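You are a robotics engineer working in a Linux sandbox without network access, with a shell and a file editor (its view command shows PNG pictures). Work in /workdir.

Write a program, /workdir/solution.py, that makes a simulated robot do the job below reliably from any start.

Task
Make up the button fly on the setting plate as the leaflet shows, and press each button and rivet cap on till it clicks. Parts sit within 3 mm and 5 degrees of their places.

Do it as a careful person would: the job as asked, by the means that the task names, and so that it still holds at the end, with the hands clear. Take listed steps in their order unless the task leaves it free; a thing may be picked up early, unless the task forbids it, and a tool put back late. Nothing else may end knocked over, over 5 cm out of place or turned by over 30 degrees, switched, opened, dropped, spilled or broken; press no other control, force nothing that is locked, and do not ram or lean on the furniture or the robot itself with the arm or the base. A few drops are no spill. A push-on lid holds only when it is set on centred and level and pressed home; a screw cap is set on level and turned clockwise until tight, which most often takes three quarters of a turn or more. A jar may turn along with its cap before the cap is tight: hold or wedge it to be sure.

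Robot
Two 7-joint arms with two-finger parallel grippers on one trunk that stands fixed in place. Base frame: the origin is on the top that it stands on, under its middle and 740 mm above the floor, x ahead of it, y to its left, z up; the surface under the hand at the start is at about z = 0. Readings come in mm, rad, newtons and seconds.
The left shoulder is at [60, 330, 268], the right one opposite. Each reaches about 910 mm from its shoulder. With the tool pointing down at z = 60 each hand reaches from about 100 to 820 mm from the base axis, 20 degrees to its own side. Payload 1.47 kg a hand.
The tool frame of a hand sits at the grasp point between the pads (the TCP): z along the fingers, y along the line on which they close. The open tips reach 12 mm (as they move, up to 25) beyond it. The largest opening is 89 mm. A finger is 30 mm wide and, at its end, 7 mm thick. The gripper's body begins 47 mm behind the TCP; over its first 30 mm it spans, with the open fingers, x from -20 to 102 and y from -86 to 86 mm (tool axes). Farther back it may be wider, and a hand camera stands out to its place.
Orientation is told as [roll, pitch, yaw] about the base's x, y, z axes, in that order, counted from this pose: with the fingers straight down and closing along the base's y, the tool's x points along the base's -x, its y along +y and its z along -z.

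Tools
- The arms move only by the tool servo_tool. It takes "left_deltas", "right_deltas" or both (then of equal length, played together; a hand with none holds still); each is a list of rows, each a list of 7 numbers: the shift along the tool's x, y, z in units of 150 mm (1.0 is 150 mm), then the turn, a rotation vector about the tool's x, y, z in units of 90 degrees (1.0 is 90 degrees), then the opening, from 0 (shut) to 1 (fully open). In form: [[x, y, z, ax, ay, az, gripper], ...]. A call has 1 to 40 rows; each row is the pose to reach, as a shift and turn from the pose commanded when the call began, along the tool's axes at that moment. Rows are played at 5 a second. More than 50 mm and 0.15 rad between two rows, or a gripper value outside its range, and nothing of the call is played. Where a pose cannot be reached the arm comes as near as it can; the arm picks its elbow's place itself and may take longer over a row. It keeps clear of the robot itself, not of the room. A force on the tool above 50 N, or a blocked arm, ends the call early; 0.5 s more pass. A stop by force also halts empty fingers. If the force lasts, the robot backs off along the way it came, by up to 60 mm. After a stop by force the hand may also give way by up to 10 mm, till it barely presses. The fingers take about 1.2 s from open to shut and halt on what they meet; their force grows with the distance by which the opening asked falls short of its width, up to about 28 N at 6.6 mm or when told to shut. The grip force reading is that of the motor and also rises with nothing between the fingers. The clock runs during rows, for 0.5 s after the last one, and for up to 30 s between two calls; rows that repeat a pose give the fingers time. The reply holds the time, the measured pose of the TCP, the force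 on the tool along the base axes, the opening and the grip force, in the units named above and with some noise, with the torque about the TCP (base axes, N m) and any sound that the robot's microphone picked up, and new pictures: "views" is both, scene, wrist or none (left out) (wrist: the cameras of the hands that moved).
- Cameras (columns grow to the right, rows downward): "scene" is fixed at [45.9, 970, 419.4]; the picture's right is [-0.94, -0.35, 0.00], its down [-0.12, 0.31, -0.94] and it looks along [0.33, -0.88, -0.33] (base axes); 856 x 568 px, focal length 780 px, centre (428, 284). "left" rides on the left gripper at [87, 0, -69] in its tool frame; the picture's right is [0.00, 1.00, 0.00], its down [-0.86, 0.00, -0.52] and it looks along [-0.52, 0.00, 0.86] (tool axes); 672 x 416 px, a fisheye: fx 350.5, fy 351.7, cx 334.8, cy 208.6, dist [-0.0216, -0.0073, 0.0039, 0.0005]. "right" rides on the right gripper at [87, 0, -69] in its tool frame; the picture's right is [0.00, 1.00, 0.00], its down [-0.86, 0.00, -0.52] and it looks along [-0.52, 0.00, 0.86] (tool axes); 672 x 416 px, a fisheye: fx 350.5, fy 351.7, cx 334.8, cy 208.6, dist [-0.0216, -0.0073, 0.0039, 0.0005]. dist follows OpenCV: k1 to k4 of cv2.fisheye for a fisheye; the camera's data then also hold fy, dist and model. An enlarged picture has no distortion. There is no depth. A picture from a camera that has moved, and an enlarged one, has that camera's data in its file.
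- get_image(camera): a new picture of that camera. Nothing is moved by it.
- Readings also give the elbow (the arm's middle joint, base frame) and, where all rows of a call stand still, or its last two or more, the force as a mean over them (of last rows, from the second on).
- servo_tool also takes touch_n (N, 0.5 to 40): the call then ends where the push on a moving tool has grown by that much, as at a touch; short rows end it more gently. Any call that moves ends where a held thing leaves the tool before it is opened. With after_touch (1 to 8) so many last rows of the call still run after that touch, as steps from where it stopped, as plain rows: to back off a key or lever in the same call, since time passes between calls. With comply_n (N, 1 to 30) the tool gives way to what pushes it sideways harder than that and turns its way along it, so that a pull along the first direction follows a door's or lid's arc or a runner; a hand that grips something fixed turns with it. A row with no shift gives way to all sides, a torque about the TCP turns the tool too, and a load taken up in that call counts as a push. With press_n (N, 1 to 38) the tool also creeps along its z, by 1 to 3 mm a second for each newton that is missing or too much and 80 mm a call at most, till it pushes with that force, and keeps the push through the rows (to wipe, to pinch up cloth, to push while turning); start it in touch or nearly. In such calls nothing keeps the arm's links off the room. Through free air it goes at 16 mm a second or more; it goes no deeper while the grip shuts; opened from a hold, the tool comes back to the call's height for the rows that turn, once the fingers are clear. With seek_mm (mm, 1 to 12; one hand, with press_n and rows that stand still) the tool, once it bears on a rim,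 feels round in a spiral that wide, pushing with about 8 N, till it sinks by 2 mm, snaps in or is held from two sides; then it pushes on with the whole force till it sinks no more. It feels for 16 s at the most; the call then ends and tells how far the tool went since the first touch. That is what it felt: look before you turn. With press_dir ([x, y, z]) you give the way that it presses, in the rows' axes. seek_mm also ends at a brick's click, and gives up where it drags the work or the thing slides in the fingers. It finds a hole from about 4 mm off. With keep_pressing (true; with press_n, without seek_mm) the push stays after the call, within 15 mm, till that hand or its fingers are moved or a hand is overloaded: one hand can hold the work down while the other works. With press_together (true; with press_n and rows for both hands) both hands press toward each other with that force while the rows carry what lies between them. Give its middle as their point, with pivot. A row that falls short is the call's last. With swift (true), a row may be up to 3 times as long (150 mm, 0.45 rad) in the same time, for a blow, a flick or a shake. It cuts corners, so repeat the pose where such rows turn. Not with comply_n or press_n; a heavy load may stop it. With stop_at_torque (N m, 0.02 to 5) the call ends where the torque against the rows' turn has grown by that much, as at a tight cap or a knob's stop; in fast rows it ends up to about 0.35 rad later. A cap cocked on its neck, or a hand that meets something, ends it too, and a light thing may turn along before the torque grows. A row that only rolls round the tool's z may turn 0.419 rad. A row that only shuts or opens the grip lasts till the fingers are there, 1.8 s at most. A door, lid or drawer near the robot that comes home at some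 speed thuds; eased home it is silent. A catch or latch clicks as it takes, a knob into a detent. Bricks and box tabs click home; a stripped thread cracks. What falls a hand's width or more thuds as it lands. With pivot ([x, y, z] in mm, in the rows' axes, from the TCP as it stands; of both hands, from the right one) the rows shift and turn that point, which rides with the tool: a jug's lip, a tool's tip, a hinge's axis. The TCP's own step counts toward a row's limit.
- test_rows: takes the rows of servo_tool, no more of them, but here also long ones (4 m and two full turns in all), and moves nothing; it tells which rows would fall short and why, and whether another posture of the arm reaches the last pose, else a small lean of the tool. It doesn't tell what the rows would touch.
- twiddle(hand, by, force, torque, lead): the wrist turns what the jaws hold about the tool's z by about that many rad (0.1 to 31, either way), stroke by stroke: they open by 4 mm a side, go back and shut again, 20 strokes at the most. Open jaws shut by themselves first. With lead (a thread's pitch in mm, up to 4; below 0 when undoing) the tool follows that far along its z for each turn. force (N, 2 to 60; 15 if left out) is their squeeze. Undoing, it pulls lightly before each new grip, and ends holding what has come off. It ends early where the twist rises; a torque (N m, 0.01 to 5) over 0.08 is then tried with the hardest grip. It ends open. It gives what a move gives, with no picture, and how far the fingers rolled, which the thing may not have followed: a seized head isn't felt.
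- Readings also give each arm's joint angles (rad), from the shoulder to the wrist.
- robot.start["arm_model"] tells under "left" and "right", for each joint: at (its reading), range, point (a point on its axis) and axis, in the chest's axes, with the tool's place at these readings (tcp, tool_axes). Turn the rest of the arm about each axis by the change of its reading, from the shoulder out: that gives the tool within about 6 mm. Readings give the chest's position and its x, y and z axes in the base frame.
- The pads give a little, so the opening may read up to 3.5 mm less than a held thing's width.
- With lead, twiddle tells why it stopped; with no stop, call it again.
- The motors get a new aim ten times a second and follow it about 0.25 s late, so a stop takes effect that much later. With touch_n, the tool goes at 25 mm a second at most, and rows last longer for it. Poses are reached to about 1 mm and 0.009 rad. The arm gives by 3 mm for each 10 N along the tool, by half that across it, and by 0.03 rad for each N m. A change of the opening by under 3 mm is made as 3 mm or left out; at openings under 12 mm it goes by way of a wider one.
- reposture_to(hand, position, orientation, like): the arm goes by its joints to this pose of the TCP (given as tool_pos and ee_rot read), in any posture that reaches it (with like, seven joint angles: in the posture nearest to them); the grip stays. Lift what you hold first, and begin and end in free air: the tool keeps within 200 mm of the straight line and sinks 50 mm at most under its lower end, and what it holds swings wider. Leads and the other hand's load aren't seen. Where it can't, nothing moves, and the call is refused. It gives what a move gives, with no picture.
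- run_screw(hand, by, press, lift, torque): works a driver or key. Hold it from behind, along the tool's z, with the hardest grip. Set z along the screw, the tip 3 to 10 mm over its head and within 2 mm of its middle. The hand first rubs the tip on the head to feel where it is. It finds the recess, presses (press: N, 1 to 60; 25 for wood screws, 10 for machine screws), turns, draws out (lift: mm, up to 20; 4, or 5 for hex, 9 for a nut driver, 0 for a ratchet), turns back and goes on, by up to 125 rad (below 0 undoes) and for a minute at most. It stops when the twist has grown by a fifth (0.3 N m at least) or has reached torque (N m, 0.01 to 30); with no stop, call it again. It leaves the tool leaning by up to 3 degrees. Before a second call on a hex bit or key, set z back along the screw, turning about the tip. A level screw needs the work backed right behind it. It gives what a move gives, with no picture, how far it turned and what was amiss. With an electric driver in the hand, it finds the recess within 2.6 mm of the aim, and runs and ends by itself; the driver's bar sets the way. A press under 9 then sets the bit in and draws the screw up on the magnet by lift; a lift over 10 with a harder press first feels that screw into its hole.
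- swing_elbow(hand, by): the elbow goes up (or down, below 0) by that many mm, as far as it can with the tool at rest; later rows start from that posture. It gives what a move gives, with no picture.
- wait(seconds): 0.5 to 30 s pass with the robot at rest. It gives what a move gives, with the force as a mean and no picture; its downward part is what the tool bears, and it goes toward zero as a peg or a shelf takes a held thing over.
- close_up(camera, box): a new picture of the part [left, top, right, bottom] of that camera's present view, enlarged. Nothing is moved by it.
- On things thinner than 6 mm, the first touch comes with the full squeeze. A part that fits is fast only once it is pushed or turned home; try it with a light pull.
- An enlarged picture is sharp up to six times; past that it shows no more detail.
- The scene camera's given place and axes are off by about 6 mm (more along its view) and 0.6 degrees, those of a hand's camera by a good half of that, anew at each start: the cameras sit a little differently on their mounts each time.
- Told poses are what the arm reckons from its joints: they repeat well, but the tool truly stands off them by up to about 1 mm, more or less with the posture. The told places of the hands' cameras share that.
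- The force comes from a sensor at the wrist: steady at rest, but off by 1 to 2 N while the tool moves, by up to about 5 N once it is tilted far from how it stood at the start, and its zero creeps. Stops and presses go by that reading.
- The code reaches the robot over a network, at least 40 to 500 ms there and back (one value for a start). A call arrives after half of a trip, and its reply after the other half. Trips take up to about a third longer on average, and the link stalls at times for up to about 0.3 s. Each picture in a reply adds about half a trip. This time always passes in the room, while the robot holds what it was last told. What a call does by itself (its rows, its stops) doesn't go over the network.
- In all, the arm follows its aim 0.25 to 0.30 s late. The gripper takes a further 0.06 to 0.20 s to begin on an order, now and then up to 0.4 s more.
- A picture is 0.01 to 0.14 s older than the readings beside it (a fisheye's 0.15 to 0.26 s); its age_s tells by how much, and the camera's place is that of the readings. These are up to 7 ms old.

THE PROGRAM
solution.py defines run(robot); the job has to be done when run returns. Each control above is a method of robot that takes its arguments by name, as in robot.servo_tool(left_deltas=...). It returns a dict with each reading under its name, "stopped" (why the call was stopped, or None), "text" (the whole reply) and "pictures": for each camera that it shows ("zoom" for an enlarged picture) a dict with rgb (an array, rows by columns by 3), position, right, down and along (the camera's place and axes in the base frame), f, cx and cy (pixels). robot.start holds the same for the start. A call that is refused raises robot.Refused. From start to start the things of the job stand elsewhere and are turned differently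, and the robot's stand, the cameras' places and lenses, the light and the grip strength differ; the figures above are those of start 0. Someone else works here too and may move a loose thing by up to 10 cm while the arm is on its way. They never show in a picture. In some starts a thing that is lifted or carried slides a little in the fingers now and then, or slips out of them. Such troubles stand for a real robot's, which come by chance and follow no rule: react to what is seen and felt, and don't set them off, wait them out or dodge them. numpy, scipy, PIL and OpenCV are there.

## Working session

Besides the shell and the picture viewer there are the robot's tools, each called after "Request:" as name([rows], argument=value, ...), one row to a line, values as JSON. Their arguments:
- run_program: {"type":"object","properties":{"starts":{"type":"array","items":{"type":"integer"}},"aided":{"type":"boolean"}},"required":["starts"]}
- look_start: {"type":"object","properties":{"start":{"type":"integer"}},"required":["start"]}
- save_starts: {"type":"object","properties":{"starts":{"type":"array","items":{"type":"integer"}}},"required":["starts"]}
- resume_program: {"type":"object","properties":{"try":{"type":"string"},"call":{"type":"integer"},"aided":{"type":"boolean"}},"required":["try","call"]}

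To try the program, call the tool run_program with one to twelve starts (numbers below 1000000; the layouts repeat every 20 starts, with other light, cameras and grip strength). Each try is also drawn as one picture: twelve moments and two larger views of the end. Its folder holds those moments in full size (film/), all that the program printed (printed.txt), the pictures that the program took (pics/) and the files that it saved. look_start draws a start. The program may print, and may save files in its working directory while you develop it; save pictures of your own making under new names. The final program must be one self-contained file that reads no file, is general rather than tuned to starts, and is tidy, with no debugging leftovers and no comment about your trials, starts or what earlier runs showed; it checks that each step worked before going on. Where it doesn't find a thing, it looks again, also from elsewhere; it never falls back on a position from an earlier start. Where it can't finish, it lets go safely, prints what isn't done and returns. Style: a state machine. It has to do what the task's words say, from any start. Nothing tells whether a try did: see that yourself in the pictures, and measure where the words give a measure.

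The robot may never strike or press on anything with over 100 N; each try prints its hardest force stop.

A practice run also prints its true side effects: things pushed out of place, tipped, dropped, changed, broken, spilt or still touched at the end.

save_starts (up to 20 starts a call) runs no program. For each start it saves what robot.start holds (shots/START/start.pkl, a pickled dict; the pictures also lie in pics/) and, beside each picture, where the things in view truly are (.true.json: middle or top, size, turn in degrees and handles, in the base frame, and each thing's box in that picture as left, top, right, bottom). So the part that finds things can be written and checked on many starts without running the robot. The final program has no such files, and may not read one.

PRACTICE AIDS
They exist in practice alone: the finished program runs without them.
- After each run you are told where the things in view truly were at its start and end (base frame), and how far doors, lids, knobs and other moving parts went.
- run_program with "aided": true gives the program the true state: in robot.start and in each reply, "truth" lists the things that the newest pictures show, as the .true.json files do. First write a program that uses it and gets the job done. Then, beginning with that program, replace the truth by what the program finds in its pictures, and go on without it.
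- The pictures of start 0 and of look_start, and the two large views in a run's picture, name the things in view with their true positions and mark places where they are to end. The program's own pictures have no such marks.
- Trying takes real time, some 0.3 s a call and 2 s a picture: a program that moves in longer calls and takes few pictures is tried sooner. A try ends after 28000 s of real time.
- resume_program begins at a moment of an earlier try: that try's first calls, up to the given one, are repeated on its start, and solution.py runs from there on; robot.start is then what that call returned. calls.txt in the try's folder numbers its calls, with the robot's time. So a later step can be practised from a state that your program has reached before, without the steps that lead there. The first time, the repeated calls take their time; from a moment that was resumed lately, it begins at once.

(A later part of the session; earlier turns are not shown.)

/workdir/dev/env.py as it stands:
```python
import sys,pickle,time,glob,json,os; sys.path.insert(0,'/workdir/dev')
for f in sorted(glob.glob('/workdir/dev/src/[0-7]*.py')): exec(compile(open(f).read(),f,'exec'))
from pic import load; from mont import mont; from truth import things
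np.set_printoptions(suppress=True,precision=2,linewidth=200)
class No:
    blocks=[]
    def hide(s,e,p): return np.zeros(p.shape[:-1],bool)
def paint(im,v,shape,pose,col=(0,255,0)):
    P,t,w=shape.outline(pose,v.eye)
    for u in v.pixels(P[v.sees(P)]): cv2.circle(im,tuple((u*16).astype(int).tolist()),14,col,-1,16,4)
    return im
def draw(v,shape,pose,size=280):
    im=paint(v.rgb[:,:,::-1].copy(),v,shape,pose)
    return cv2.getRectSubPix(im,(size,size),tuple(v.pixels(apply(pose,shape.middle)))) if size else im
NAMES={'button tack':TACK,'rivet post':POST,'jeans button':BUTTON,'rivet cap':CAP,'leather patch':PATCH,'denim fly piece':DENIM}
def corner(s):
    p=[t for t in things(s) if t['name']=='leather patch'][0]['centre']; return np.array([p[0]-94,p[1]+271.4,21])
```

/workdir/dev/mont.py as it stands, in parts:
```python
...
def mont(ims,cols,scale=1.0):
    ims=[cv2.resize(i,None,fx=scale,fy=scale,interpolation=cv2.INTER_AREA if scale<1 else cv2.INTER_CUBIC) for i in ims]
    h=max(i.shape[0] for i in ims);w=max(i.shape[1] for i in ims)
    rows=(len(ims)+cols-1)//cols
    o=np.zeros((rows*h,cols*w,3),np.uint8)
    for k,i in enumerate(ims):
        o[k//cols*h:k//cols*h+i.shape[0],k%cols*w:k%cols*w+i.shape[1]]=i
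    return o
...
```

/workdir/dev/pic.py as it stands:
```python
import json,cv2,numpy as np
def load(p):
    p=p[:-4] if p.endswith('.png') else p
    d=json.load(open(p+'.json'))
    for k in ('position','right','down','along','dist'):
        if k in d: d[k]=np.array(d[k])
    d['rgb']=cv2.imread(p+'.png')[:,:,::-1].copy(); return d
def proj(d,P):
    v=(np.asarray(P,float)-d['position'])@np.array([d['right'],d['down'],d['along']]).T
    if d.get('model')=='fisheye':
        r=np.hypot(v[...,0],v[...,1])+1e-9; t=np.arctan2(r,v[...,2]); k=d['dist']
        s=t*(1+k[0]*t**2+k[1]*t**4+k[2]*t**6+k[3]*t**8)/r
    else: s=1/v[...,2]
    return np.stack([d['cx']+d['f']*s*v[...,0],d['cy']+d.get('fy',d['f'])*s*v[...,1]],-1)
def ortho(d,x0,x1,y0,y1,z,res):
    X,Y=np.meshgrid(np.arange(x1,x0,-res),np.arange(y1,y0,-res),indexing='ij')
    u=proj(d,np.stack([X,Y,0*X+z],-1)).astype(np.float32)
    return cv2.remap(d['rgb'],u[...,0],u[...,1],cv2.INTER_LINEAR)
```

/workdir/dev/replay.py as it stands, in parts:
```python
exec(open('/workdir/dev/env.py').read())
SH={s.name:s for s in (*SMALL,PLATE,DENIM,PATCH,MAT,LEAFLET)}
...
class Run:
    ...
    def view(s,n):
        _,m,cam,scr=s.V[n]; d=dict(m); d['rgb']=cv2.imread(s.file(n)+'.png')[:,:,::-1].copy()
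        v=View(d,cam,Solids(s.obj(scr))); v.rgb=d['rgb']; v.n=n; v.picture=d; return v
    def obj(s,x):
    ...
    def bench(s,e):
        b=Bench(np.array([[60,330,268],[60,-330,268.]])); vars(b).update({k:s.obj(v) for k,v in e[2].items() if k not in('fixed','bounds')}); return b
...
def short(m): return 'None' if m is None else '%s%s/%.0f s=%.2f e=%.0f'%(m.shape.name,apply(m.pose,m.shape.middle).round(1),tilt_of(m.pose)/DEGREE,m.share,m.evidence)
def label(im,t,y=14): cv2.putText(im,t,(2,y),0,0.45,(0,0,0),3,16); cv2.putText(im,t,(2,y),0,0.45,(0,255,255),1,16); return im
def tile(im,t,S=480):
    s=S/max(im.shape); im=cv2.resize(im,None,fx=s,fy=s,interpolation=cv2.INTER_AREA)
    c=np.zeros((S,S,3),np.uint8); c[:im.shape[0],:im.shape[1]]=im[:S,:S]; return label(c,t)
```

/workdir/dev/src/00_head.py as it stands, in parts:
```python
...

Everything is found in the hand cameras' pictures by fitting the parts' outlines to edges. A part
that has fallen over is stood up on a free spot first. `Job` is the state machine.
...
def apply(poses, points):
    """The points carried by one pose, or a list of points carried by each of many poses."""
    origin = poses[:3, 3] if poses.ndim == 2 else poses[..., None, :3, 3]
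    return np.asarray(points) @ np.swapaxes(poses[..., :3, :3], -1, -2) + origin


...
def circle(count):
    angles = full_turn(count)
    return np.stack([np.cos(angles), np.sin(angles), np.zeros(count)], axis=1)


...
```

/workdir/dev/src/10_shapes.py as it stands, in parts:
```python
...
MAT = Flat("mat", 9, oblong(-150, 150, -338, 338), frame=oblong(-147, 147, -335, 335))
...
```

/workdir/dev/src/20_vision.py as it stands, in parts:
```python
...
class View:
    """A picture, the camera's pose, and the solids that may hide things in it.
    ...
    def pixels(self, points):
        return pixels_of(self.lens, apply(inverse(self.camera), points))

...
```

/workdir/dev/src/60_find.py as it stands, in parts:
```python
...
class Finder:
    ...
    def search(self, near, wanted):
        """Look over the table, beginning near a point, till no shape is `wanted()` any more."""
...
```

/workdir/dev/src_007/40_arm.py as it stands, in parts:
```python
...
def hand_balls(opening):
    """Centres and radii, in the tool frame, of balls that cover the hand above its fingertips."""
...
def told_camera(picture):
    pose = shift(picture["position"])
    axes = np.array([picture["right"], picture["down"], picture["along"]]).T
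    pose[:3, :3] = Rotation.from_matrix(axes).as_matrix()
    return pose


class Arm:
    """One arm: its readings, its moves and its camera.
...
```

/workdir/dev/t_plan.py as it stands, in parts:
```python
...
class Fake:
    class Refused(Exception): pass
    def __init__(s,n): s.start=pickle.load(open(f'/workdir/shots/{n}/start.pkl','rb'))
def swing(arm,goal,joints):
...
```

```bash
cd /workdir/runs; grep -h -i "refus" 008_start{9,10,11,14,15,18}/calls.txt | cut -c1-420; tail -3 008_start9/calls.txt | cut -c1-300; cd ../dev; cat > t_v.py <<'E'
# usage: t_v.py run:n,n,n ...   draws mat + identified parts in those views
exec(open('/workdir/dev/replay.py').read())
out=[]
for a in sys.argv[1:]:
    d,ns=a.split(':'); R=Run(d)
    for n in map(int,ns.split(',')):
        v=R.view(n); im=v.rgb[:,:,::-1].copy(); t=''
        for k,e in enumerate(R.E):
            if e[0]=='identify' and e[1][1][-1][1]==n or e[0]=='identify_flat' and e[1][2][1]==n:
                m=R.obj(e[3]); paint(im,v,m.shape,m.pose); t=short(m)
                paint(im,v,MAT,R.bench(R.E[min(k+1,len(R.E)-1)]).mat.pose,(255,0,255))
            if e[0]=='held_in' and e[1][0][1]==n:
                a=R.obj(e[1]); paint(im,v,a[2],a[1].pose@e[3]); t='held'
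        out.append(label(tile(im,'%s v%d'%(d,n),S),t,30) if (S:=int(os.environ.get('S',420))) else 0)
cv2.imwrite('/workdir/dev/m1.png',mont(out,min(4,len(out))))
E
sed -n '/CHOOSE-TILTED/,$p' ../runs/008_start2/log.txt | grep "identify \|_best\|SETB\|PICK\|SET_D\|aim" | cut -c1-230 | sed -n '12,60p'
```

```text
146 207.6 s wait
147 207.7 s close_up
148 211.5 s reposture_to
 216.1      _best_grip [[button[138.03 -56.31   5.3 ]/180]] -> grip(left button[138.03 -56.31   5.3 ]/180 direct=False w=9.5 cost=50.5 lean=10 inhand=[-9.1   0.   21.68] z[ 0.174 -0.     0.985]) (4.2s)
 224.5      identify [[138.03 -56.31   5.3 ] [v30 v48] brass [ 0.  0. -1.]] -> button[138.08 -56.2    5.3 ]/180 s=0.92 e=66 (3.7s)
 224.5      _best_grip [[button[138.08 -56.2    5.3 ]/180]] -> grip(left button[138.08 -56.2    5.3 ]/180 direct=False w=9.5 cost=50.3 lean=10 inhand=[-7.1   0.   21.68] z[ 0.174 -0.     0.985]) (3.6s)
 224.5 PICK real 396
 224.5           aim [140.19 -66.76  30.72] [-0.0, -0.175, 1.768]
 237.4 SET_DOWN real 406
 243.1           aim [ 370.48 -132.79   27.64] [0.0, 1.309, -2.618]
 254.9      identify [[ 391.14 -121.27   14.3 ] [v49] brass [0. 0. 1.]] -> button[ 399.15 -113.55   19.58]/119 s=0.70 e=-2 (1.0s)
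 254.9      _best_grip [[button[ 399.15 -113.55   19.58]/119]] -> grip(left button[ 399.15 -113.55   19.58]/119 direct=False w=19.0 cost=37.9 lean=9 inhand=[-14.99   0.    19.48] z[ 0.94  -0.     0.342]) (0.6s)
 261.1      identify [[ 399.15 -113.55   19.58] [v49 v50] brass [ 0.54 -0.69 -0.48]] -> button[ 401.77 -119.7    14.3 ]/180 s=0.88 e=54 (1.2s)
 261.1      _best_grip [[button[ 401.77 -119.7    14.3 ]/180]] -> grip(left button[ 401.77 -119.7    14.3 ]/180 direct=False w=9.5 cost=50.3 lean=10 inhand=[-7.1  -0.   21.68] z[ 0.174 -0.     0.985]) (2.6s)
 268.1      identify [[ 401.77 -119.7    14.3 ] [v49 v51] brass [ 0.  0. -1.]] -> button[ 401.81 -119.76   14.3 ]/180 s=0.92 e=61 (1.3s)
 268.1      _best_grip [[button[ 401.81 -119.76   14.3 ]/180]] -> grip(left button[ 401.81 -119.76   14.3 ]/180 direct=False w=9.5 cost=50.2 lean=10 inhand=[-9.1   0.   21.68] z[0.174 0.    0.985]) (2.4s)
 268.1 PICK real 446
 268.1           aim [ 412.65 -113.08   39.37] [-0.0, -0.175, -2.59]
 280.1 SET_DOWN real 458
 284.8           aim [390.5  175.31  30.12] [0.0, 1.309, -1.571]
 296.1      identify [[390.89 198.74  14.3 ] [v52] brass [0. 0. 1.]] -> button[395.25 206.13  14.3 ]/180 s=0.89 e=56 (0.6s)
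 296.1      _best_grip [[button[395.25 206.13  14.3 ]/180]] -> grip(left button[395.25 206.13  14.3 ]/180 direct=False w=9.5 cost=50.4 lean=10 inhand=[-9.1  -0.   21.68] z[0.174 0.    0.985]) (2.0s)
 303.7      identify [[395.25 206.13  14.3 ] [v52 v53] brass [ 0.  0. -1.]] -> button[394.73 205.75  14.3 ]/180 s=0.90 e=64 (1.2s)
 303.7      _best_grip [[button[394.73 205.75  14.3 ]/180]] -> grip(left button[394.73 205.75  14.3 ]/180 direct=False w=9.5 cost=50.3 lean=10 inhand=[-7.1   0.   21.68] z[0.174 0.    0.985]) (1.9s)
 310.7      identify [[394.73 205.75  14.3 ] [v52 v54] brass [ 0.  0. -1.]] -> button[395.13 205.77  14.3 ]/180 s=0.91 e=55 (1.2s)
 310.7      _best_grip [[button[395.13 205.77  14.3 ]/180]] -> grip(left button[395.13 205.77  14.3 ]/180 direct=False w=9.5 cost=50.3 lean=10 inhand=[-9.1   0.   21.68] z[ 0.174 -0.     0.985]) (2.0s)
 310.7 PICK real 497
 310.7           aim [405.57 213.06  39.37] [-0.0, -0.175, -2.532]
 322.2 SET_DOWN real 507
 327.4           aim [390.5  175.18  29.7 ] [0.0, 1.309, -1.571]
 338.5      identify [[390.54 199.17  14.3 ] [v55] brass [0. 0. 1.]] -> button[397.41 199.2   19.59]/117 s=0.20 e=-30 (0.6s)
 346.4      identify [[395.38 210.58  14.  ] [v57] brass] -> button[396.44 210.78  14.3 ]/180 s=0.83 e=42 (0.5s)
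 354.4      identify [[396.44 210.78  14.3 ] [v57 v58] brass [-0.  0. -1.]] -> button[395.79 210.71  14.3 ]/180 s=0.88 e=66 (1.1s)
 354.4      _best_grip [[button[395.79 210.71  14.3 ]/180]] -> grip(left button[395.79 210.71  14.3 ]/180 direct=False w=9.5 cost=50.3 lean=10 inhand=[-9.1   0.   21.68] z[ 0.174 -0.     0.985]) (1.9s)
 361.2      identify [[395.79 210.71  14.3 ] [v57 v59] brass [ 0. -0. -1.]] -> button[396.12 210.72  14.3 ]/180 s=0.91 e=58 (1.0s)
 361.2      _best_grip [[button[396.12 210.72  14.3 ]/180]] -> grip(left button[396.12 210.72  14.3 ]/180 direct=False w=9.5 cost=50.3 lean=10 inhand=[-9.1   0.   21.68] z[ 0.174 -0.     0.985]) (1.9s)
 361.2 PICK real 552
 361.2           aim [399.09 198.34  39.37] [-0.0, -0.175, 1.806]
 372.9 SET_DOWN real 562
 379.7           aim [390.5 174.9  30. ] [0.0, 1.309, -1.571]
 390.9      identify [[390.68 198.7   14.3 ] [v60] brass [0. 0. 1.]] -> button[391.92 206.27  14.3 ]/180 s=0.90 e=54 (0.6s)
 390.9      _best_grip [[button[391.92 206.27  14.3 ]/180]] -> grip(left button[391.92 206.27  14.3 ]/180 direct=False w=9.5 cost=50.4 lean=10 inhand=[-7.1  -0.   21.68] z[0.174 0.    0.985]) (2.0s)
 398.7      identify [[391.92 206.27  14.3 ] [v60 v61] brass [ 0.  0. -1.]] -> button[391.54 206.37  14.3 ]/180 s=0.90 e=64 (1.2s)
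 398.7      _best_grip [[button[391.54 206.37  14.3 ]/180]] -> grip(left button[391.54 206.37  14.3 ]/180 direct=False w=9.5 cost=50.3 lean=10 inhand=[-7.1   0.   21.68] z[ 0.174 -0.     0.985]) (2.0s)
 406.0      identify [[391.54 206.37  14.3 ] [v60 v62] brass [ 0.  0. -1.]] -> button[391.81 206.19  14.3 ]/180 s=0.92 e=59 (1.2s)
 406.0      _best_grip [[button[391.81 206.19  14.3 ]/180]] -> grip(left button[391.81 206.19  14.3 ]/180 direct=False w=9.5 cost=50.3 lean=10 inhand=[-7.1   0.   21.68] z[0.174 0.    0.985]) (2.0s)
 406.0 PICK real 606
 406.0           aim [402.23 208.87  39.72] [-0.0, -0.175, -2.89]
 417.6 SET_DOWN real 617
 423.1           aim [ 370.09 -133.02   28.28] [0.0, 1.309, -2.618]
```

```bash
cd /workdir/runs; sed -n '/268.1 PICK/,/296.1 /p' 008_start2/log.txt | cut -c1-200 | head -20; sed -n '/CHOOSE-TILTED/,$p' 008_start10/log.txt | grep -v "refit\|wait" | cut -c1-220 | sed -n '8,32p'; cd ../dev; python t_v.py 008_start16:43,47,51 008_start2:49,55 008_start10:45 008_start2:52,53
```

```text
 268.1 PICK real 446
 268.1           aim [ 412.65 -113.08   39.37] [-0.0, -0.175, -2.59]
 276.1         #128 servo_ left [ 413.21 -113.27   39.14] rot [-0.002, -0.176, -2.592] F [-0.2, -0.1, -0.1] w 17.2 
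 277.9         #129 servo_ left [ 413.21 -113.27   39.34] rot [-0.002, -0.176, -2.592] F [0.1, -0.1, 0.0] w 9.6 
 280.1         #130 servo_ left [ 412.61 -112.97   80.24] rot [-0.002, -0.176, -2.592] F [0.0, 0.1, -0.3] w 9.6 
 280.1 SET_DOWN real 458
 282.7         #131 repost left [367.81  42.93 128.14] rot [-0.527, 0.391, -2.216] F [0.0, -0.6, -1.4] w 9.6  q [ 0.88  0.45 -0.01  1.76 -0.21  1.55  1.97] dq 0.01
 284.8         #132 repost left [390.51 175.03  75.44] rot [0.012, 1.311, -1.557] F [-0.1, -2.0, -2.0] w 9.6  q [ 0.91  0.72 -0.02  1.85 -0.66  1.76  2.78] dq 0.02
 284.8           aim [390.5  175.31  30.12] [0.0, 1.309, -1.571]
 287.3         #133 servo_ left [390.91 174.93  49.84] rot [0.007, 1.309, -1.562] F [-0.3, -1.4, -1.1] w 9.6 stopped in row 7 (left hand): the force on the tool changed by as much as was asked; the co
 288.9         #134 servo_ left [390.91 175.03  49.84] rot [0.007, 1.307, -1.562] F [-0.1, -1.6, -1.7] w 22.4 
 290.8         #135 servo_ left [390.41 175.83  70.94] rot [0.005, 1.309, -1.564] F [0.0, -1.8, -2.0] w 22.4 
 290.8 RETRY real 472
 290.8 SEARCH real 472
 290.8 CHOOSE-TILTED
 292.2         #136 repost left [390.61 175.33  83.24] rot [0.007, 1.307, -1.562] F [0.0, -1.8, -2.1] w 22.4  q [ 0.91  0.7  -0.03  1.86 -0.66  1.76  2.77] dq 0.03
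 294.6         #137 repost left [388.11 197.23 120.04] rot [0.002, -0.054, -1.572] F [0.1, 0.0, -0.1] w 22.4  q [ 0.35 -0.23  0.01  2.63  0.08  0.72  1.87] dq 0.01
 296.1         #138 wait left [388.11 196.93 119.94] rot [0.0, -0.054, -1.572] F [0.0, -0.1, 0.0] w 22.4 
 156.7         #95 servo_ left [ 204.84 -108.26   77.84] rot [0.0, -0.171, 3.04] F [0.2, -0.4, -0.4] w 18.0 
 156.7      identify [[ 185.62 -106.02    5.3 ] [v27 v44] brass [ 0. -0. -1.]] -> button[ 185.38 -105.94    5.3 ]/180 s=0.89 e=59 (6.9s)
 156.7      _best_grip [[button[ 185.38 -105.94    5.3 ]/180]] -> grip(left button[ 185.38 -105.94    5.3 ]/180 direct=False w=9.5 cost=50.3 lean=10 inhand=[-7.1   0.   21.68] z[ 0.174 -0.     0.985]) (8.9s)
 156.7 PICK real 305
 156.7           aim [ 196.14 -106.18   30.72] [0.0, -0.175, 3.119]
 165.1         #97 servo_ left [ 196.04 -106.46   30.44] rot [0.002, -0.175, 3.117] F [0.4, -0.4, -0.4] w 18.0 
 166.8         #98 servo_ left [ 196.24 -106.66   30.74] rot [0.002, -0.175, 3.117] F [0.5, -0.6, 0.0] w 9.4 
 169.7         #99 servo_ left [ 195.94 -105.96   80.14] rot [0.002, -0.175, 3.117] F [0.6, -0.5, -0.6] w 9.4 
 169.7 SET_DOWN real 315
 172.1         #100 repost left [238.44 -49.96 125.24] rot [-0.482, 0.414, -3.14] F [-1.0, 0.2, -0.8] w 9.4  q [ 1.35  0.28  0.02  2.03 -0.48  1.31  1.72] dq 0.02
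 174.1         #101 repost left [ 316.84 -118.16   72.64] rot [-0.002, 1.307, -2.881] F [-1.4, 0.1, -1.0] w 9.4  q [ 1.5   0.7   0.    1.91 -1.27  1.44  2.62] dq 0.00
 174.1           aim [ 316.93 -117.93   27.92] [0.0, 1.309, -2.88]
 176.6         #102 servo_ left [ 317.14 -118.06   41.44] rot [-0.007, 1.305, -2.887] F [-1.2, 0.2, -1.1] w 9.4 stopped in row 9 (left hand): the force on the tool changed by as much as was asked; the commanded pose now 
 178.1         #103 servo_ left [ 317.04 -118.16   41.34] rot [-0.007, 1.305, -2.887] F [-1.2, 0.2, -1.2] w 21.6 
 180.0         #104 servo_ left [ 317.14 -117.86   71.14] rot [-0.007, 1.305, -2.887] F [-1.3, 0.2, -1.2] w 21.6 
 180.0 RETRY real 327
 180.0 SEARCH real 327
 180.0 CHOOSE-TILTED
 181.9         #105 repost left [308.54 -68.86 107.94] rot [0.18, 0.623, -2.023] F [-1.0, -0.2, -0.1] w 21.6  q [ 1.24  0.39  0.02  1.95 -0.6   1.23  2.65] dq 0.02
 183.7         #106 repost left [ 343.74 -116.46  121.44] rot [-0.002, -0.052, -1.307] F [0.3, -1.0, -0.2] w 21.6  q [0.99 0.29 0.02 2.01 0.02 0.79 2.82] dq 0.02
 184.9      identify [[ 340.65 -111.75   14.3 ] [v45] brass [0. 0. 1.]] -> button[ 348.64 -105.81   14.3 ]/0 s=0.62 e=0 (0.7s)
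 184.9      _best_grip [[button[ 348.64 -105.81   14.3 ]/0]] -> grip(left button[ 348.64 -105.81   14.3 ]/0 direct=True w=19 cost=0.7 lean=0 inhand=[ 0.    0.   29.39] z[ 0. -0. -1.]) (0.2s)
 184.9 CHOOSE-TILTED
 184.9 FINISH real 333
 188.5         #109 repost left [499.64 488.44 398.74] rot [0.058, 0.084, -0.17] F [-0.1, -0.4, -0.4] w 21.6  q [ 0.81  0.08 -1.17  1.51 -0.02  1.65  2.61] dq 0.05
```

View /workdir/dev/m1.png

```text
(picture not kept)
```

```bash
cd /workdir/dev; cat > t_sd.py <<'E'
import re,sys,glob,numpy as np
for d in sorted(glob.glob('/workdir/runs/%s_start*'%sys.argv[1])):
    L=open(d+'/log.txt').read().split('\n'); st=''
    for i,l in enumerate(L):
        m=re.match(r'\s*[\d.]+ ([A-Z_]+) real',l)
        if m: st=m[1]
        if st=='SET_DOWN' and ' aim ' in l:
            f=lambda s:[float(x) for x in re.findall(r'-?\d+\.?\d*',s)]
            a=f(l.split('aim')[1]); n=L[i+1]; p=f(n.split('[')[1]); row=re.search(r'row (\d+)',n)
            print(d[-7:],n.split()[1],n.split()[3],np.round(a[:2]),'lean %.0f'%np.degrees(a[4]),'yaw %.1f'%a[5],'want %.1f early %.1f'%(a[2]+4,p[2]-a[2]-4),'row',row and row[1],'F0',L[i-1].split('F ')[1].split(']')[0],'F1',n.split('F ')[1].split(']')[0],L[i-1].split(' q ')[-1][:46])
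E
python t_sd.py 008;  python t_sd.py 007
```

```text
start10 #102 left [ 317. -118.] lean 75 yaw -2.9 want 31.9 early 9.5 row 9 F0 [-1.4, 0.1, -1.0 F1 [-1.2, 0.2, -1.1 [ 1.5   0.7   0.    1.91 -1.27  1.44  2.62] dq
start11 #120 right [379. -68.] lean 0 yaw 0.3 want 38.0 early 0.1 row 18 F0 [0.1, 0.1, 0.1 F1 [-0.1, 0.0, 0.6 [ 0.48  0.07  0.2   2.44 -0.02  0.63 -2.7 ] dq
start11 #137 right [269.  48.] lean 75 yaw 2.1 want 42.0 early 0.8 row 14 F0 [0.4, 0.6, -0.3 F1 [0.1, 0.4, 0.5 [ 1.46  0.94 -0.02  1.46 -0.66  1.9   2.68] dq
start11 #155 right [448.   2.] lean 55 yaw -2.4 want 36.2 early 0.2 row 17 F0 [-0.1, 0.1, 0.0 F1 [0.2, 0.2, 0.5 [ 0.62  0.5   0.02  2.63 -0.13 -0.95 -0.02] dq
start14 #139 left [341. -81.] lean 65 yaw 0.8 want 33.7 early -0.1 row 18 F0 [1.2, 1.2, 0.3 F1 [1.0, 1.0, 1.2 [ 0.53  0.59  0.02  1.98  1.13  1.32 -2.56] dq
start14 #156 left [271. -51.] lean 0 yaw 2.1 want 38.9 early -0.1 row 18 F0 [0.3, 0.4, 0.2 F1 [0.2, 0.4, 0.4 [ 1.07  0.13 -0.    2.36  0.01  0.65  0.01] dq
start14 #174 right [434. 140.] lean 0 yaw -1.3 want 39.5 early -0.1 row 19 F0 [0.2, 0.2, -0.5 F1 [0.4, 0.4, 0.1 [ 0.86  0.6   0.04  1.64 -0.03  0.9  -0.91] dq
start15 #95 left [ 360. -109.] lean 35 yaw 2.1 want 40.4 early 0.5 row 17 F0 [0.5, -0.4, 0.0 F1 [0.8, -0.5, 0.5 [ 0.82  0.3   0.07  2.47 -0.34 -0.25  0.17] dq
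start15 #111 left [381. -51.] lean 0 yaw 3.1 want 38.7 early 0.0 row 18 F0 [-0.3, -0.4, 0.0 F1 [0.1, -0.1, 0.4 [ 0.86  0.3   0.02  2.12 -0.01  0.72  0.88] dq
start15 #127 left [439.  82.] lean -5 yaw -1.8 want 41.2 early -0.2 row 18 F0 [0.2, -0.2, -0.2 F1 [0.0, -0.3, 0.6 [ 0.63  0.16 -0.07  2.31  0.15  0.65  1.75] dq
start18 #112 left [ 362. -138.] lean 75 yaw -2.6 want 30.9 early 10.2 row 9 F0 [0.4, -0.5, -0.2 F1 [0.2, -0.8, 0.1 [ 1.42  0.92 -0.02  1.51 -1.11  1.59  2.48] dq
start18 #129 left [474. 103.] lean 0 yaw -1.8 want 37.1 early 0.0 row 18 F0 [-0.1, 0.0, 0.6 F1 [0.0, -0.2, 1.1 [ 0.54  0.24 -0.04  2.22  0.02  0.68  1.8 ] dq
start19 #116 left [319. -73.] lean 55 yaw 0.8 want 36.4 early -0.3 row 19 F0 [0.2, 0.7, 0.4 F1 [0.1, 0.6, 0.9 [ 0.56  0.44  0.07  2.11  1.06  1.13 -2.48] dq
_start2 #97 left [404. 121.] lean 75 yaw -1.8 want 31.4 early 9.5 row 9 F0 [0.1, -1.9, -1.8 F1 [0.0, -1.6, -1.5 [ 1.03  0.74 -0.02  1.83 -0.79  1.7   2.72] dq
_start2 #115 left [ 370. -133.] lean 75 yaw -2.6 want 31.6 early 9.7 row 9 F0 [0.4, -0.9, -0.6 F1 [0.4, -0.9, 0.2 [ 1.4   0.91 -0.01  1.54 -1.13  1.58  2.49] dq
_start2 #133 left [390. 175.] lean 75 yaw -1.6 want 34.1 early 15.7 row 7 F0 [-0.1, -2.0, -2.0 F1 [-0.3, -1.4, -1.1 [ 0.91  0.72 -0.02  1.85 -0.66  1.76  2.78] dq
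_start2 #151 left [390. 175.] lean 75 yaw -1.6 want 33.7 early 16.6 row 7 F0 [-0.2, -1.9, -2.1 F1 [-0.1, -1.9, -1.6 [ 0.91  0.72 -0.02  1.85 -0.66  1.76  2.78] dq
_start2 #175 left [390. 175.] lean 75 yaw -1.6 want 34.0 early 16.2 row 7 F0 [-0.1, -1.4, -1.9 F1 [0.0, -1.9, -1.9 [ 0.91  0.72 -0.02  1.85 -0.66  1.75  2.78] dq
_start2 #193 left [ 370. -133.] lean 75 yaw -2.6 want 32.3 early 9.0 row 9 F0 [0.8, -1.2, -1.0 F1 [0.3, -0.5, 0.5 [ 1.41  0.91 -0.02  1.53 -1.13  1.58  2.49] dq
_start4 #145 right [297.  22.] lean 75 yaw -0.5 want 43.5 early 0.5 row 15 F0 [0.3, 0.4, -0.2 F1 [0.5, 0.6, 0.3 [ 0.45  0.69  0.03  1.94  0.94  1.59 -2.7 ] dq
_start6 #121 left [280. -66.] lean 0 yaw -2.6 want 37.5 early 0.2 row 16 F0 [-0.1, 0.0, -0.3 F1 [0.2, 0.0, -0.3 [ 1.04  0.18  0.02  2.3  -0.01  0.66  1.59] dq
_start6 #138 left [413.  76.] lean 75 yaw 1.3 want 31.8 early 14.5 row 8 F0 [-0.2, -0.1, -0.1 F1 [0.0, -0.4, -0.2 [ 0.06  0.52  0.02  2.26  1.31  1.38 -2.77] dq
_start6 #170 left [310. -20.] lean 75 yaw -2.4 want 30.0 early 10.9 row 9 F0 [0.2, 0.3, -0.6 F1 [0.1, -0.2, -0.2 [ 1.43  0.75 -0.01  1.82 -0.89  1.66  2.69] dq
_start6 #194 left [312. -18.] lean 75 yaw -2.4 want 30.0 early 11.1 row 9 F0 [-0.3, -0.2, -0.2 F1 [-0.1, 0.3, 0.8 [ 1.43  0.74 -0.01  1.83 -0.89  1.66  2.69] dq
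_start7 #111 left [416. 142.] lean 75 yaw 1.3 want 30.1 early 11.0 row 8 F0 [-1.7, 1.8, -2.6 F1 [-1.9, 1.6, -2.1 [-0.1   0.53  0.02  2.24  1.16  1.44 -2.79] dq
_start7 #129 right [324.   6.] lean 0 yaw -0.8 want 35.9 early -0.0 row 18 F0 [0.0, -0.2, -0.2 F1 [-0.1, 0.0, 0.1 [ 0.88  0.12  0.02  2.39 -0.    0.64 -1.45] dq
_start9 #142 left [292.  31.] lean 50 yaw 0.3 want 50.9 early -0.1 row 15 F0 [-0.1, 0.3, 0.3 F1 [-0.4, -0.1, 0.8 [ 0.6   0.4  -0.03  2.1   0.62  1.37 -2.68] dq
_start1 #120 right [456.  80.] lean 9 yaw -1.8 want 36.0 early 0.3 row 17 F0 [0.3, 0.2, -0.2 F1 [0.1, 0.2, 0.1 [ 0.79  0.44 -0.01  1.96  0.14  0.61 -0.64] dq
_start1 #201 left [290.  52.] lean 8 yaw 0.0 want 48.0 early 0.3 row 14 F0 [-0.1, 0.0, -0.1 F1 [-0.4, -0.2, 0.3 [ 0.69 -0.02  0.13  2.54  0.17  0.73 -2.44] dq
_start2 #186 right [415. 150.] lean 9 yaw -1.0 want 36.2 early 0.1 row 17 F0 [0.2, 0.2, 0.3 F1 [0.1, -0.1, 0.4 [ 0.87  0.56  0.02  1.74  0.19  0.8  -1.33] dq
_start2 #200 right [415. 150.] lean 9 yaw -1.0 want 35.9 early 0.1 row 18 F0 [0.2, -0.4, -0.1 F1 [0.1, -0.1, 0.2 [ 0.87  0.56  0.02  1.74  0.18  0.79 -1.32] dq
_start7 #296 left [406. 108.] lean 7 yaw -1.8 want 45.3 early -3.7 row None F0 [-0.1, 0.9, 0.3 F1 [0.1, 0.8, 0.5 [ 0.6   0.07  0.01  2.4  -0.18  0.72  2.07] dq
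_start7 #313 left [406. 108.] lean 7 yaw -1.8 want 44.9 early -4.1 row None F0 [-0.1, 0.8, 0.4 F1 [0.0, 0.9, 0.5 [ 0.56  0.07  0.05  2.4  -0.18  0.72  2.06] dq
_start7 #333 left [400. 110.] lean 11 yaw -2.4 want 44.5 early -3.6 row None F0 [-0.2, 1.1, 0.7 F1 [0.1, 0.6, 0.9 [ 0.6   0.02  0.04  2.49 -0.32  0.62  1.68] dq
_start7 #459 left [319. -20.] lean 9 yaw 3.1 want 36.6 early 1.6 row 14 F0 [-0.3, 0.8, 0.7 F1 [-0.4, 0.9, 1.0 [ 0.82  0.1   0.14  2.44 -0.27  0.54  1.19] dq
_start7 #567 left [216.  -1.] lean 76 yaw 0.0 want 32.1 early 10.4 row 9 F0 [-1.1, 1.0, -2.8 F1 [-1.4, 0.8, -2.5 [ 0.67  0.74  0.01  1.84  0.67  1.77 -2.79] dq
_start7 #585 left [209.  -6.] lean 15 yaw -0.3 want 44.3 early -3.8 row None F0 [-0.8, 1.2, -0.5 F1 [-0.6, 1.1, -0.6 [ 0.9   0.04  0.16  2.43  0.24  0.88 -2.52] dq
_start7 #602 left [207.  -2.] lean 11 yaw 0.0 want 44.3 early -3.5 row None F0 [-0.9, 1.6, -0.4 F1 [-1.0, 1.6, -0.6 [ 0.89 -0.04  0.19  2.53  0.27  0.76 -2.28] dq
_start7 #619 left [425. 121.] lean 7 yaw 0.3 want 45.1 early -4.2 row None F0 [-1.0, 1.2, -0.5 F1 [-1.2, 1.7, -0.7 [ 0.58  0.12 -0.09  2.33  0.12  0.78 -2.48] dq
_start7 #636 left [424. 121.] lean 5 yaw 0.3 want 45.6 early -3.4 row None F0 [-1.2, 1.8, -0.9 F1 [-1.3, 1.6, -0.8 [ 0.53  0.11 -0.03  2.35  0.1   0.75 -2.46] dq
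_start7 #656 left [422. 123.] lean 4 yaw 0.5 want 45.5 early -4.2 row None F0 [-1.3, 1.7, -0.8 F1 [-1.2, 1.9, -0.7 [ 0.52  0.08 -0.02  2.39  0.09  0.7  -2.19] dq
```

```bash
cd /workdir/dev; cat > t_hand.py <<'E'
exec(open('/workdir/dev/env.py').read())
class Fake:
    def __init__(s,n): s.start=pickle.load(open(f'/workdir/shots/{n}/start.pkl','rb'))
out=[]
best=sorted(range(20),key=lambda n:-Fake(n).start['left_tool_pos'][1])[:3]
for n in best:
    r=Fake(n); a=Arm(r,'left'); p=r.start['pictures']['scene']; v=View(p,told_camera(p),No())
    G=np.stack(np.broadcast_arrays(np.arange(-110,130,.4)[None,:],0,np.arange(-300,40,.4)[:,None]),-1)
    u=v.pixels(apply(a.pose,G)).astype(np.float32); im=cv2.remap(p['rgb'][:,:,::-1].copy(),u,None,cv2.INTER_CUBIC)
    im=np.clip(255*(im/255.)**.6,0,255).astype(np.uint8)
    for c,rad in zip(*hand_balls(89)): cv2.circle(im,(int((c[0]+110)/.4),int((c[2]+300)/.4)),int(rad/.4),(0,255,0),1)
    for x in range(-100,130,20): cv2.putText(im,str(x),(int((x+110)/.4)-8,12),0,.35,(0,0,255)); cv2.line(im,(int((x+110)/.4),15),(int((x+110)/.4),25),(0,0,255))
    for z in range(-280,40,20): cv2.putText(im,'- %d'%z,(0,int((z+300)/.4)+4),0,.35,(0,0,255))
    out.append(im); print(n,a.pose[:3,3])
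cv2.imwrite('m1.png',mont(out,3))
E
python t_hand.py
```

```text
7 [422.1 189.9 281.7]
13 [348.8 177.8 353.2]
12 [431.2 167.3 246.6]
```

View /workdir/dev/m1.png

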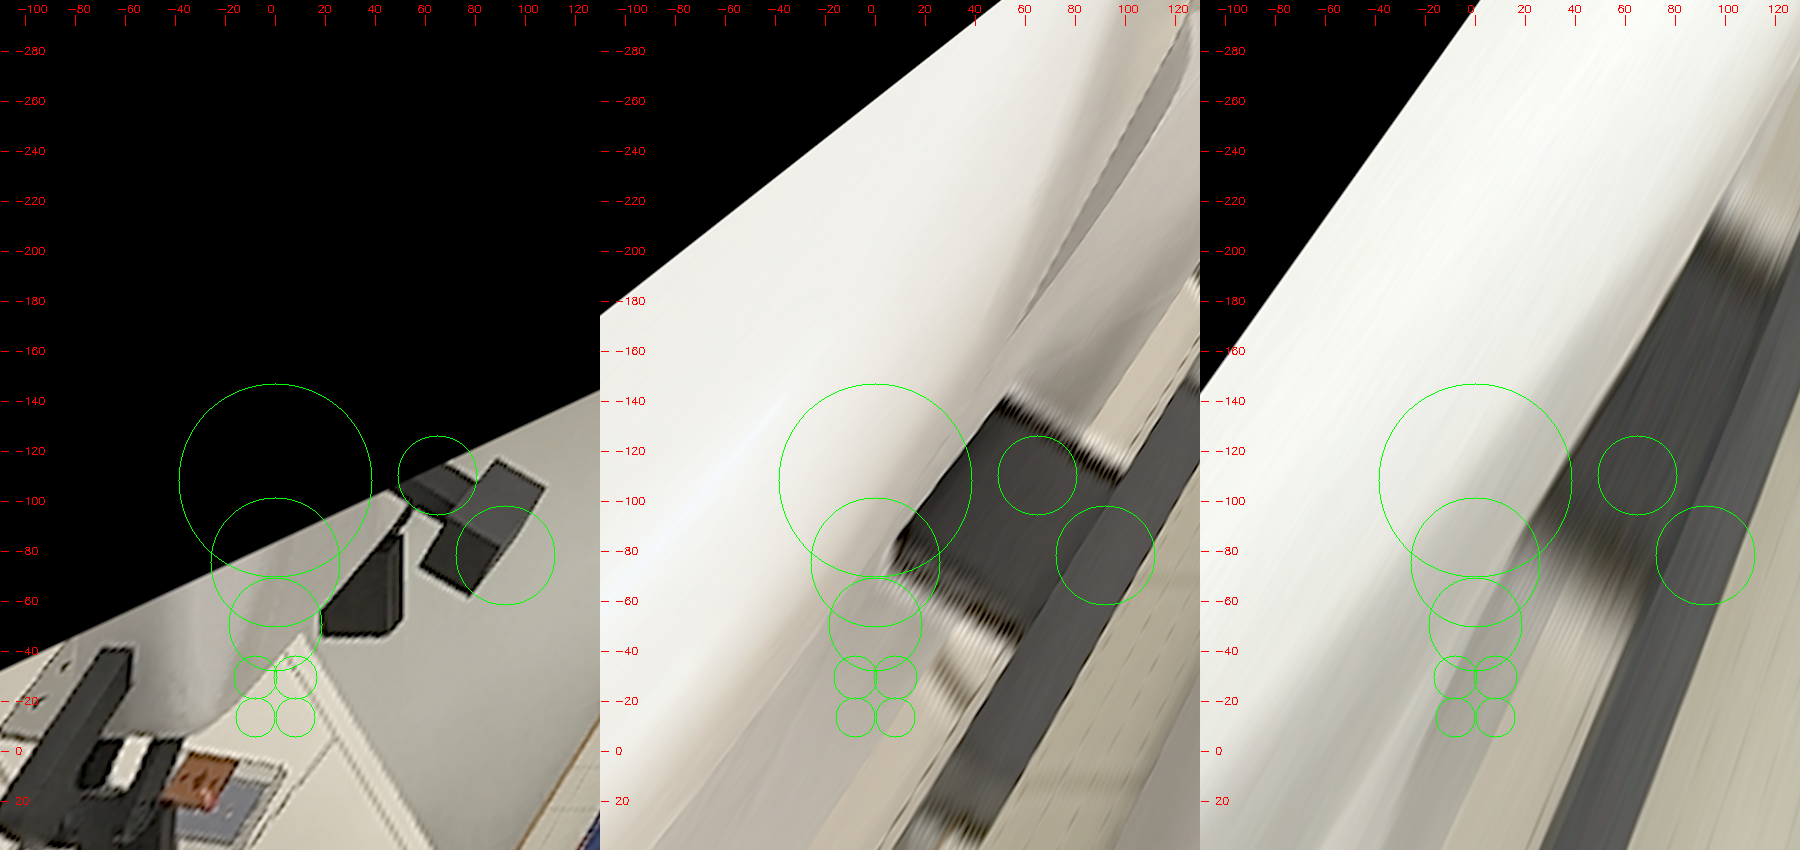

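View /workdir/runs/008_start2/film.png

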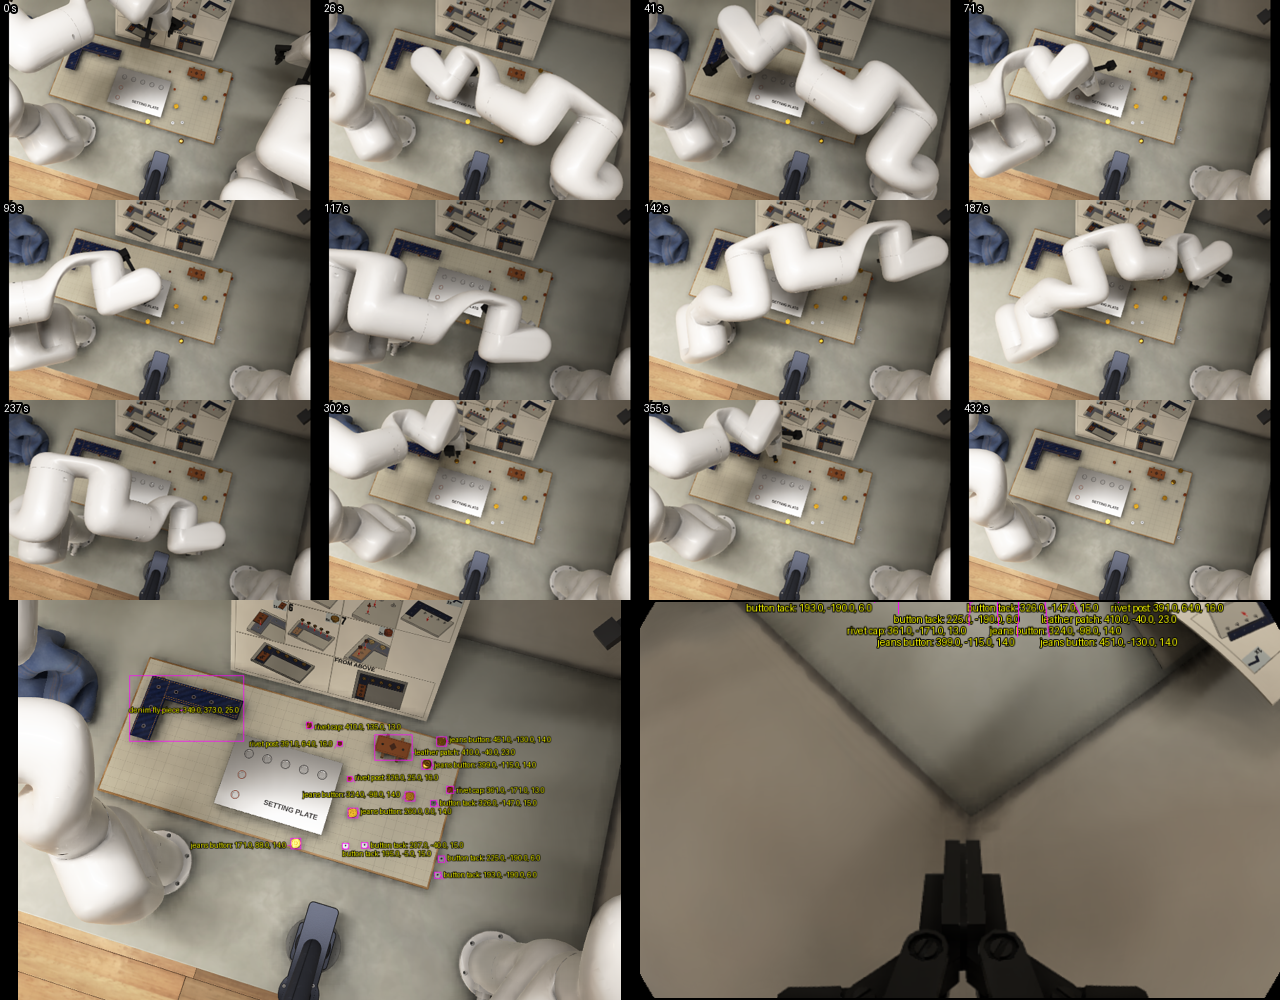

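```bash
cd /workdir/runs; ls 008_start2/film; sed -n '96,104p' 008_start10/calls.txt
```

```text
00_0s.png
01_26s.png
02_41s.png
03_71s.png
04_93s.png
05_117s.png
06_142s.png
07_187s.png
08_237s.png
09_302s.png
10_355s.png
11_432s.png
96 157.0 s close_up
97 165.1 s servo_tool
98 166.8 s servo_tool
99 169.7 s servo_tool
100 172.1 s reposture_to
101 174.1 s reposture_to
102 176.6 s servo_tool
103 178.1 s servo_tool
104 180.0 s servo_tool
```

```bash
cd /workdir; cat > solution.py <<'E'
import numpy as np, pickle
def run(robot):
    s=robot.start['pictures']['scene']; out=[]
    P=np.array([330.,230,150]); d=np.array(s['position'])-P; yaw=np.arctan2(d[1],d[0])-np.pi/2
    for y in (yaw,yaw+np.pi/2,yaw+np.pi):
        r=robot.reposture_to(hand='left',position=P.tolist(),orientation=[0,0,float((y+np.pi)%(2*np.pi)-np.pi)])
        q=P+(0,0,120)-s['position']; u=s['cx']+s['f']*(q@s['right'])/(q@s['along']); v=s['cy']+s['f']*(q@s['down'])/(q@s['along'])
        z=robot.close_up(camera='scene',box=[int(u-150),max(0,int(v-170)),int(u+150),int(v+170)])
        out.append((r['left_tool_pos'],r['left_ee_rot'],r['left_joint angles'],z['pictures']['zoom']))
    pickle.dump(out,open('hand.pkl','wb'))
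E
```

```text
(no output)
```

Request:
run_program(starts=[0], aided=true)

```text
start 0: the program ran to its end; ended at 7 s after 6 calls; force stops 0; side effects: none; picture: runs/009_start0/film.png
truly, at the start (base frame, mm): button tack middle [195.0, -5.0, 15.0], turned -90.0 degrees; button tack middle [207.0, -40.0, 15.0], turned -90.0 degrees; button tack middle [175.0, 51.0, 15.0], turned 143.0 degrees; button tack middle [160.0, -254.0, 6.0], turned -168.0 degrees; button tack middle [119.0, -88.0, 6.0], turned -116.0 degrees; rivet post middle [442.0, 215.0, 16.0], turned -3.0 degrees; rivet post middle [410.0, 66.0, 16.0], turned 9.0 degrees; denim fly piece middle [349.0, 373.0, 25.0], turned -90.0 degrees; leather patch middle [410.0, -40.0, 23.0], turned 0.0 degrees; jeans button middle [260.0, 0.0, 14.0], turned -90.0 degrees; jeans button middle [296.0, -165.0, 14.0], turned -21.0 degrees; jeans button middle [286.0, -44.0, 14.0], turned -25.0 degrees; jeans button middle [368.0, -146.0, 14.0], turned -168.0 degrees; jeans button middle [334.0, -89.0, 14.0], turned -128.0 degrees; rivet cap middle [172.0, 108.0, 13.0], turned 134.0 degrees; rivet cap middle [174.0, -35.0, 13.0], turned 4.0 degrees
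truly, at the end (base frame, mm): button tack middle [195.0, -5.0, 15.0], turned -90.0 degrees; button tack middle [207.0, -40.0, 15.0], turned -90.0 degrees; button tack middle [175.0, 51.0, 15.0], turned 143.0 degrees; button tack middle [160.0, -254.0, 6.0], turned -168.0 degrees; button tack middle [119.0, -88.0, 6.0], turned -116.0 degrees; rivet post middle [442.0, 215.0, 16.0], turned -3.0 degrees; rivet post middle [410.0, 66.0, 16.0], turned 9.0 degrees; denim fly piece middle [349.0, 373.0, 25.0], turned -90.0 degrees; leather patch middle [410.0, -40.0, 23.0], turned 0.0 degrees; jeans button middle [260.0, 0.0, 14.0], turned -90.0 degrees; jeans button middle [296.0, -165.0, 14.0], turned -21.0 degrees; jeans button middle [286.0, -44.0, 14.0], turned -25.0 degrees; jeans button middle [368.0, -146.0, 14.0], turned -168.0 degrees; jeans button middle [334.0, -89.0, 14.0], turned -128.0 degrees; rivet cap middle [172.0, 108.0, 13.0], turned 134.0 degrees; rivet cap middle [174.0, -35.0, 13.0], turned 4.0 degrees
```

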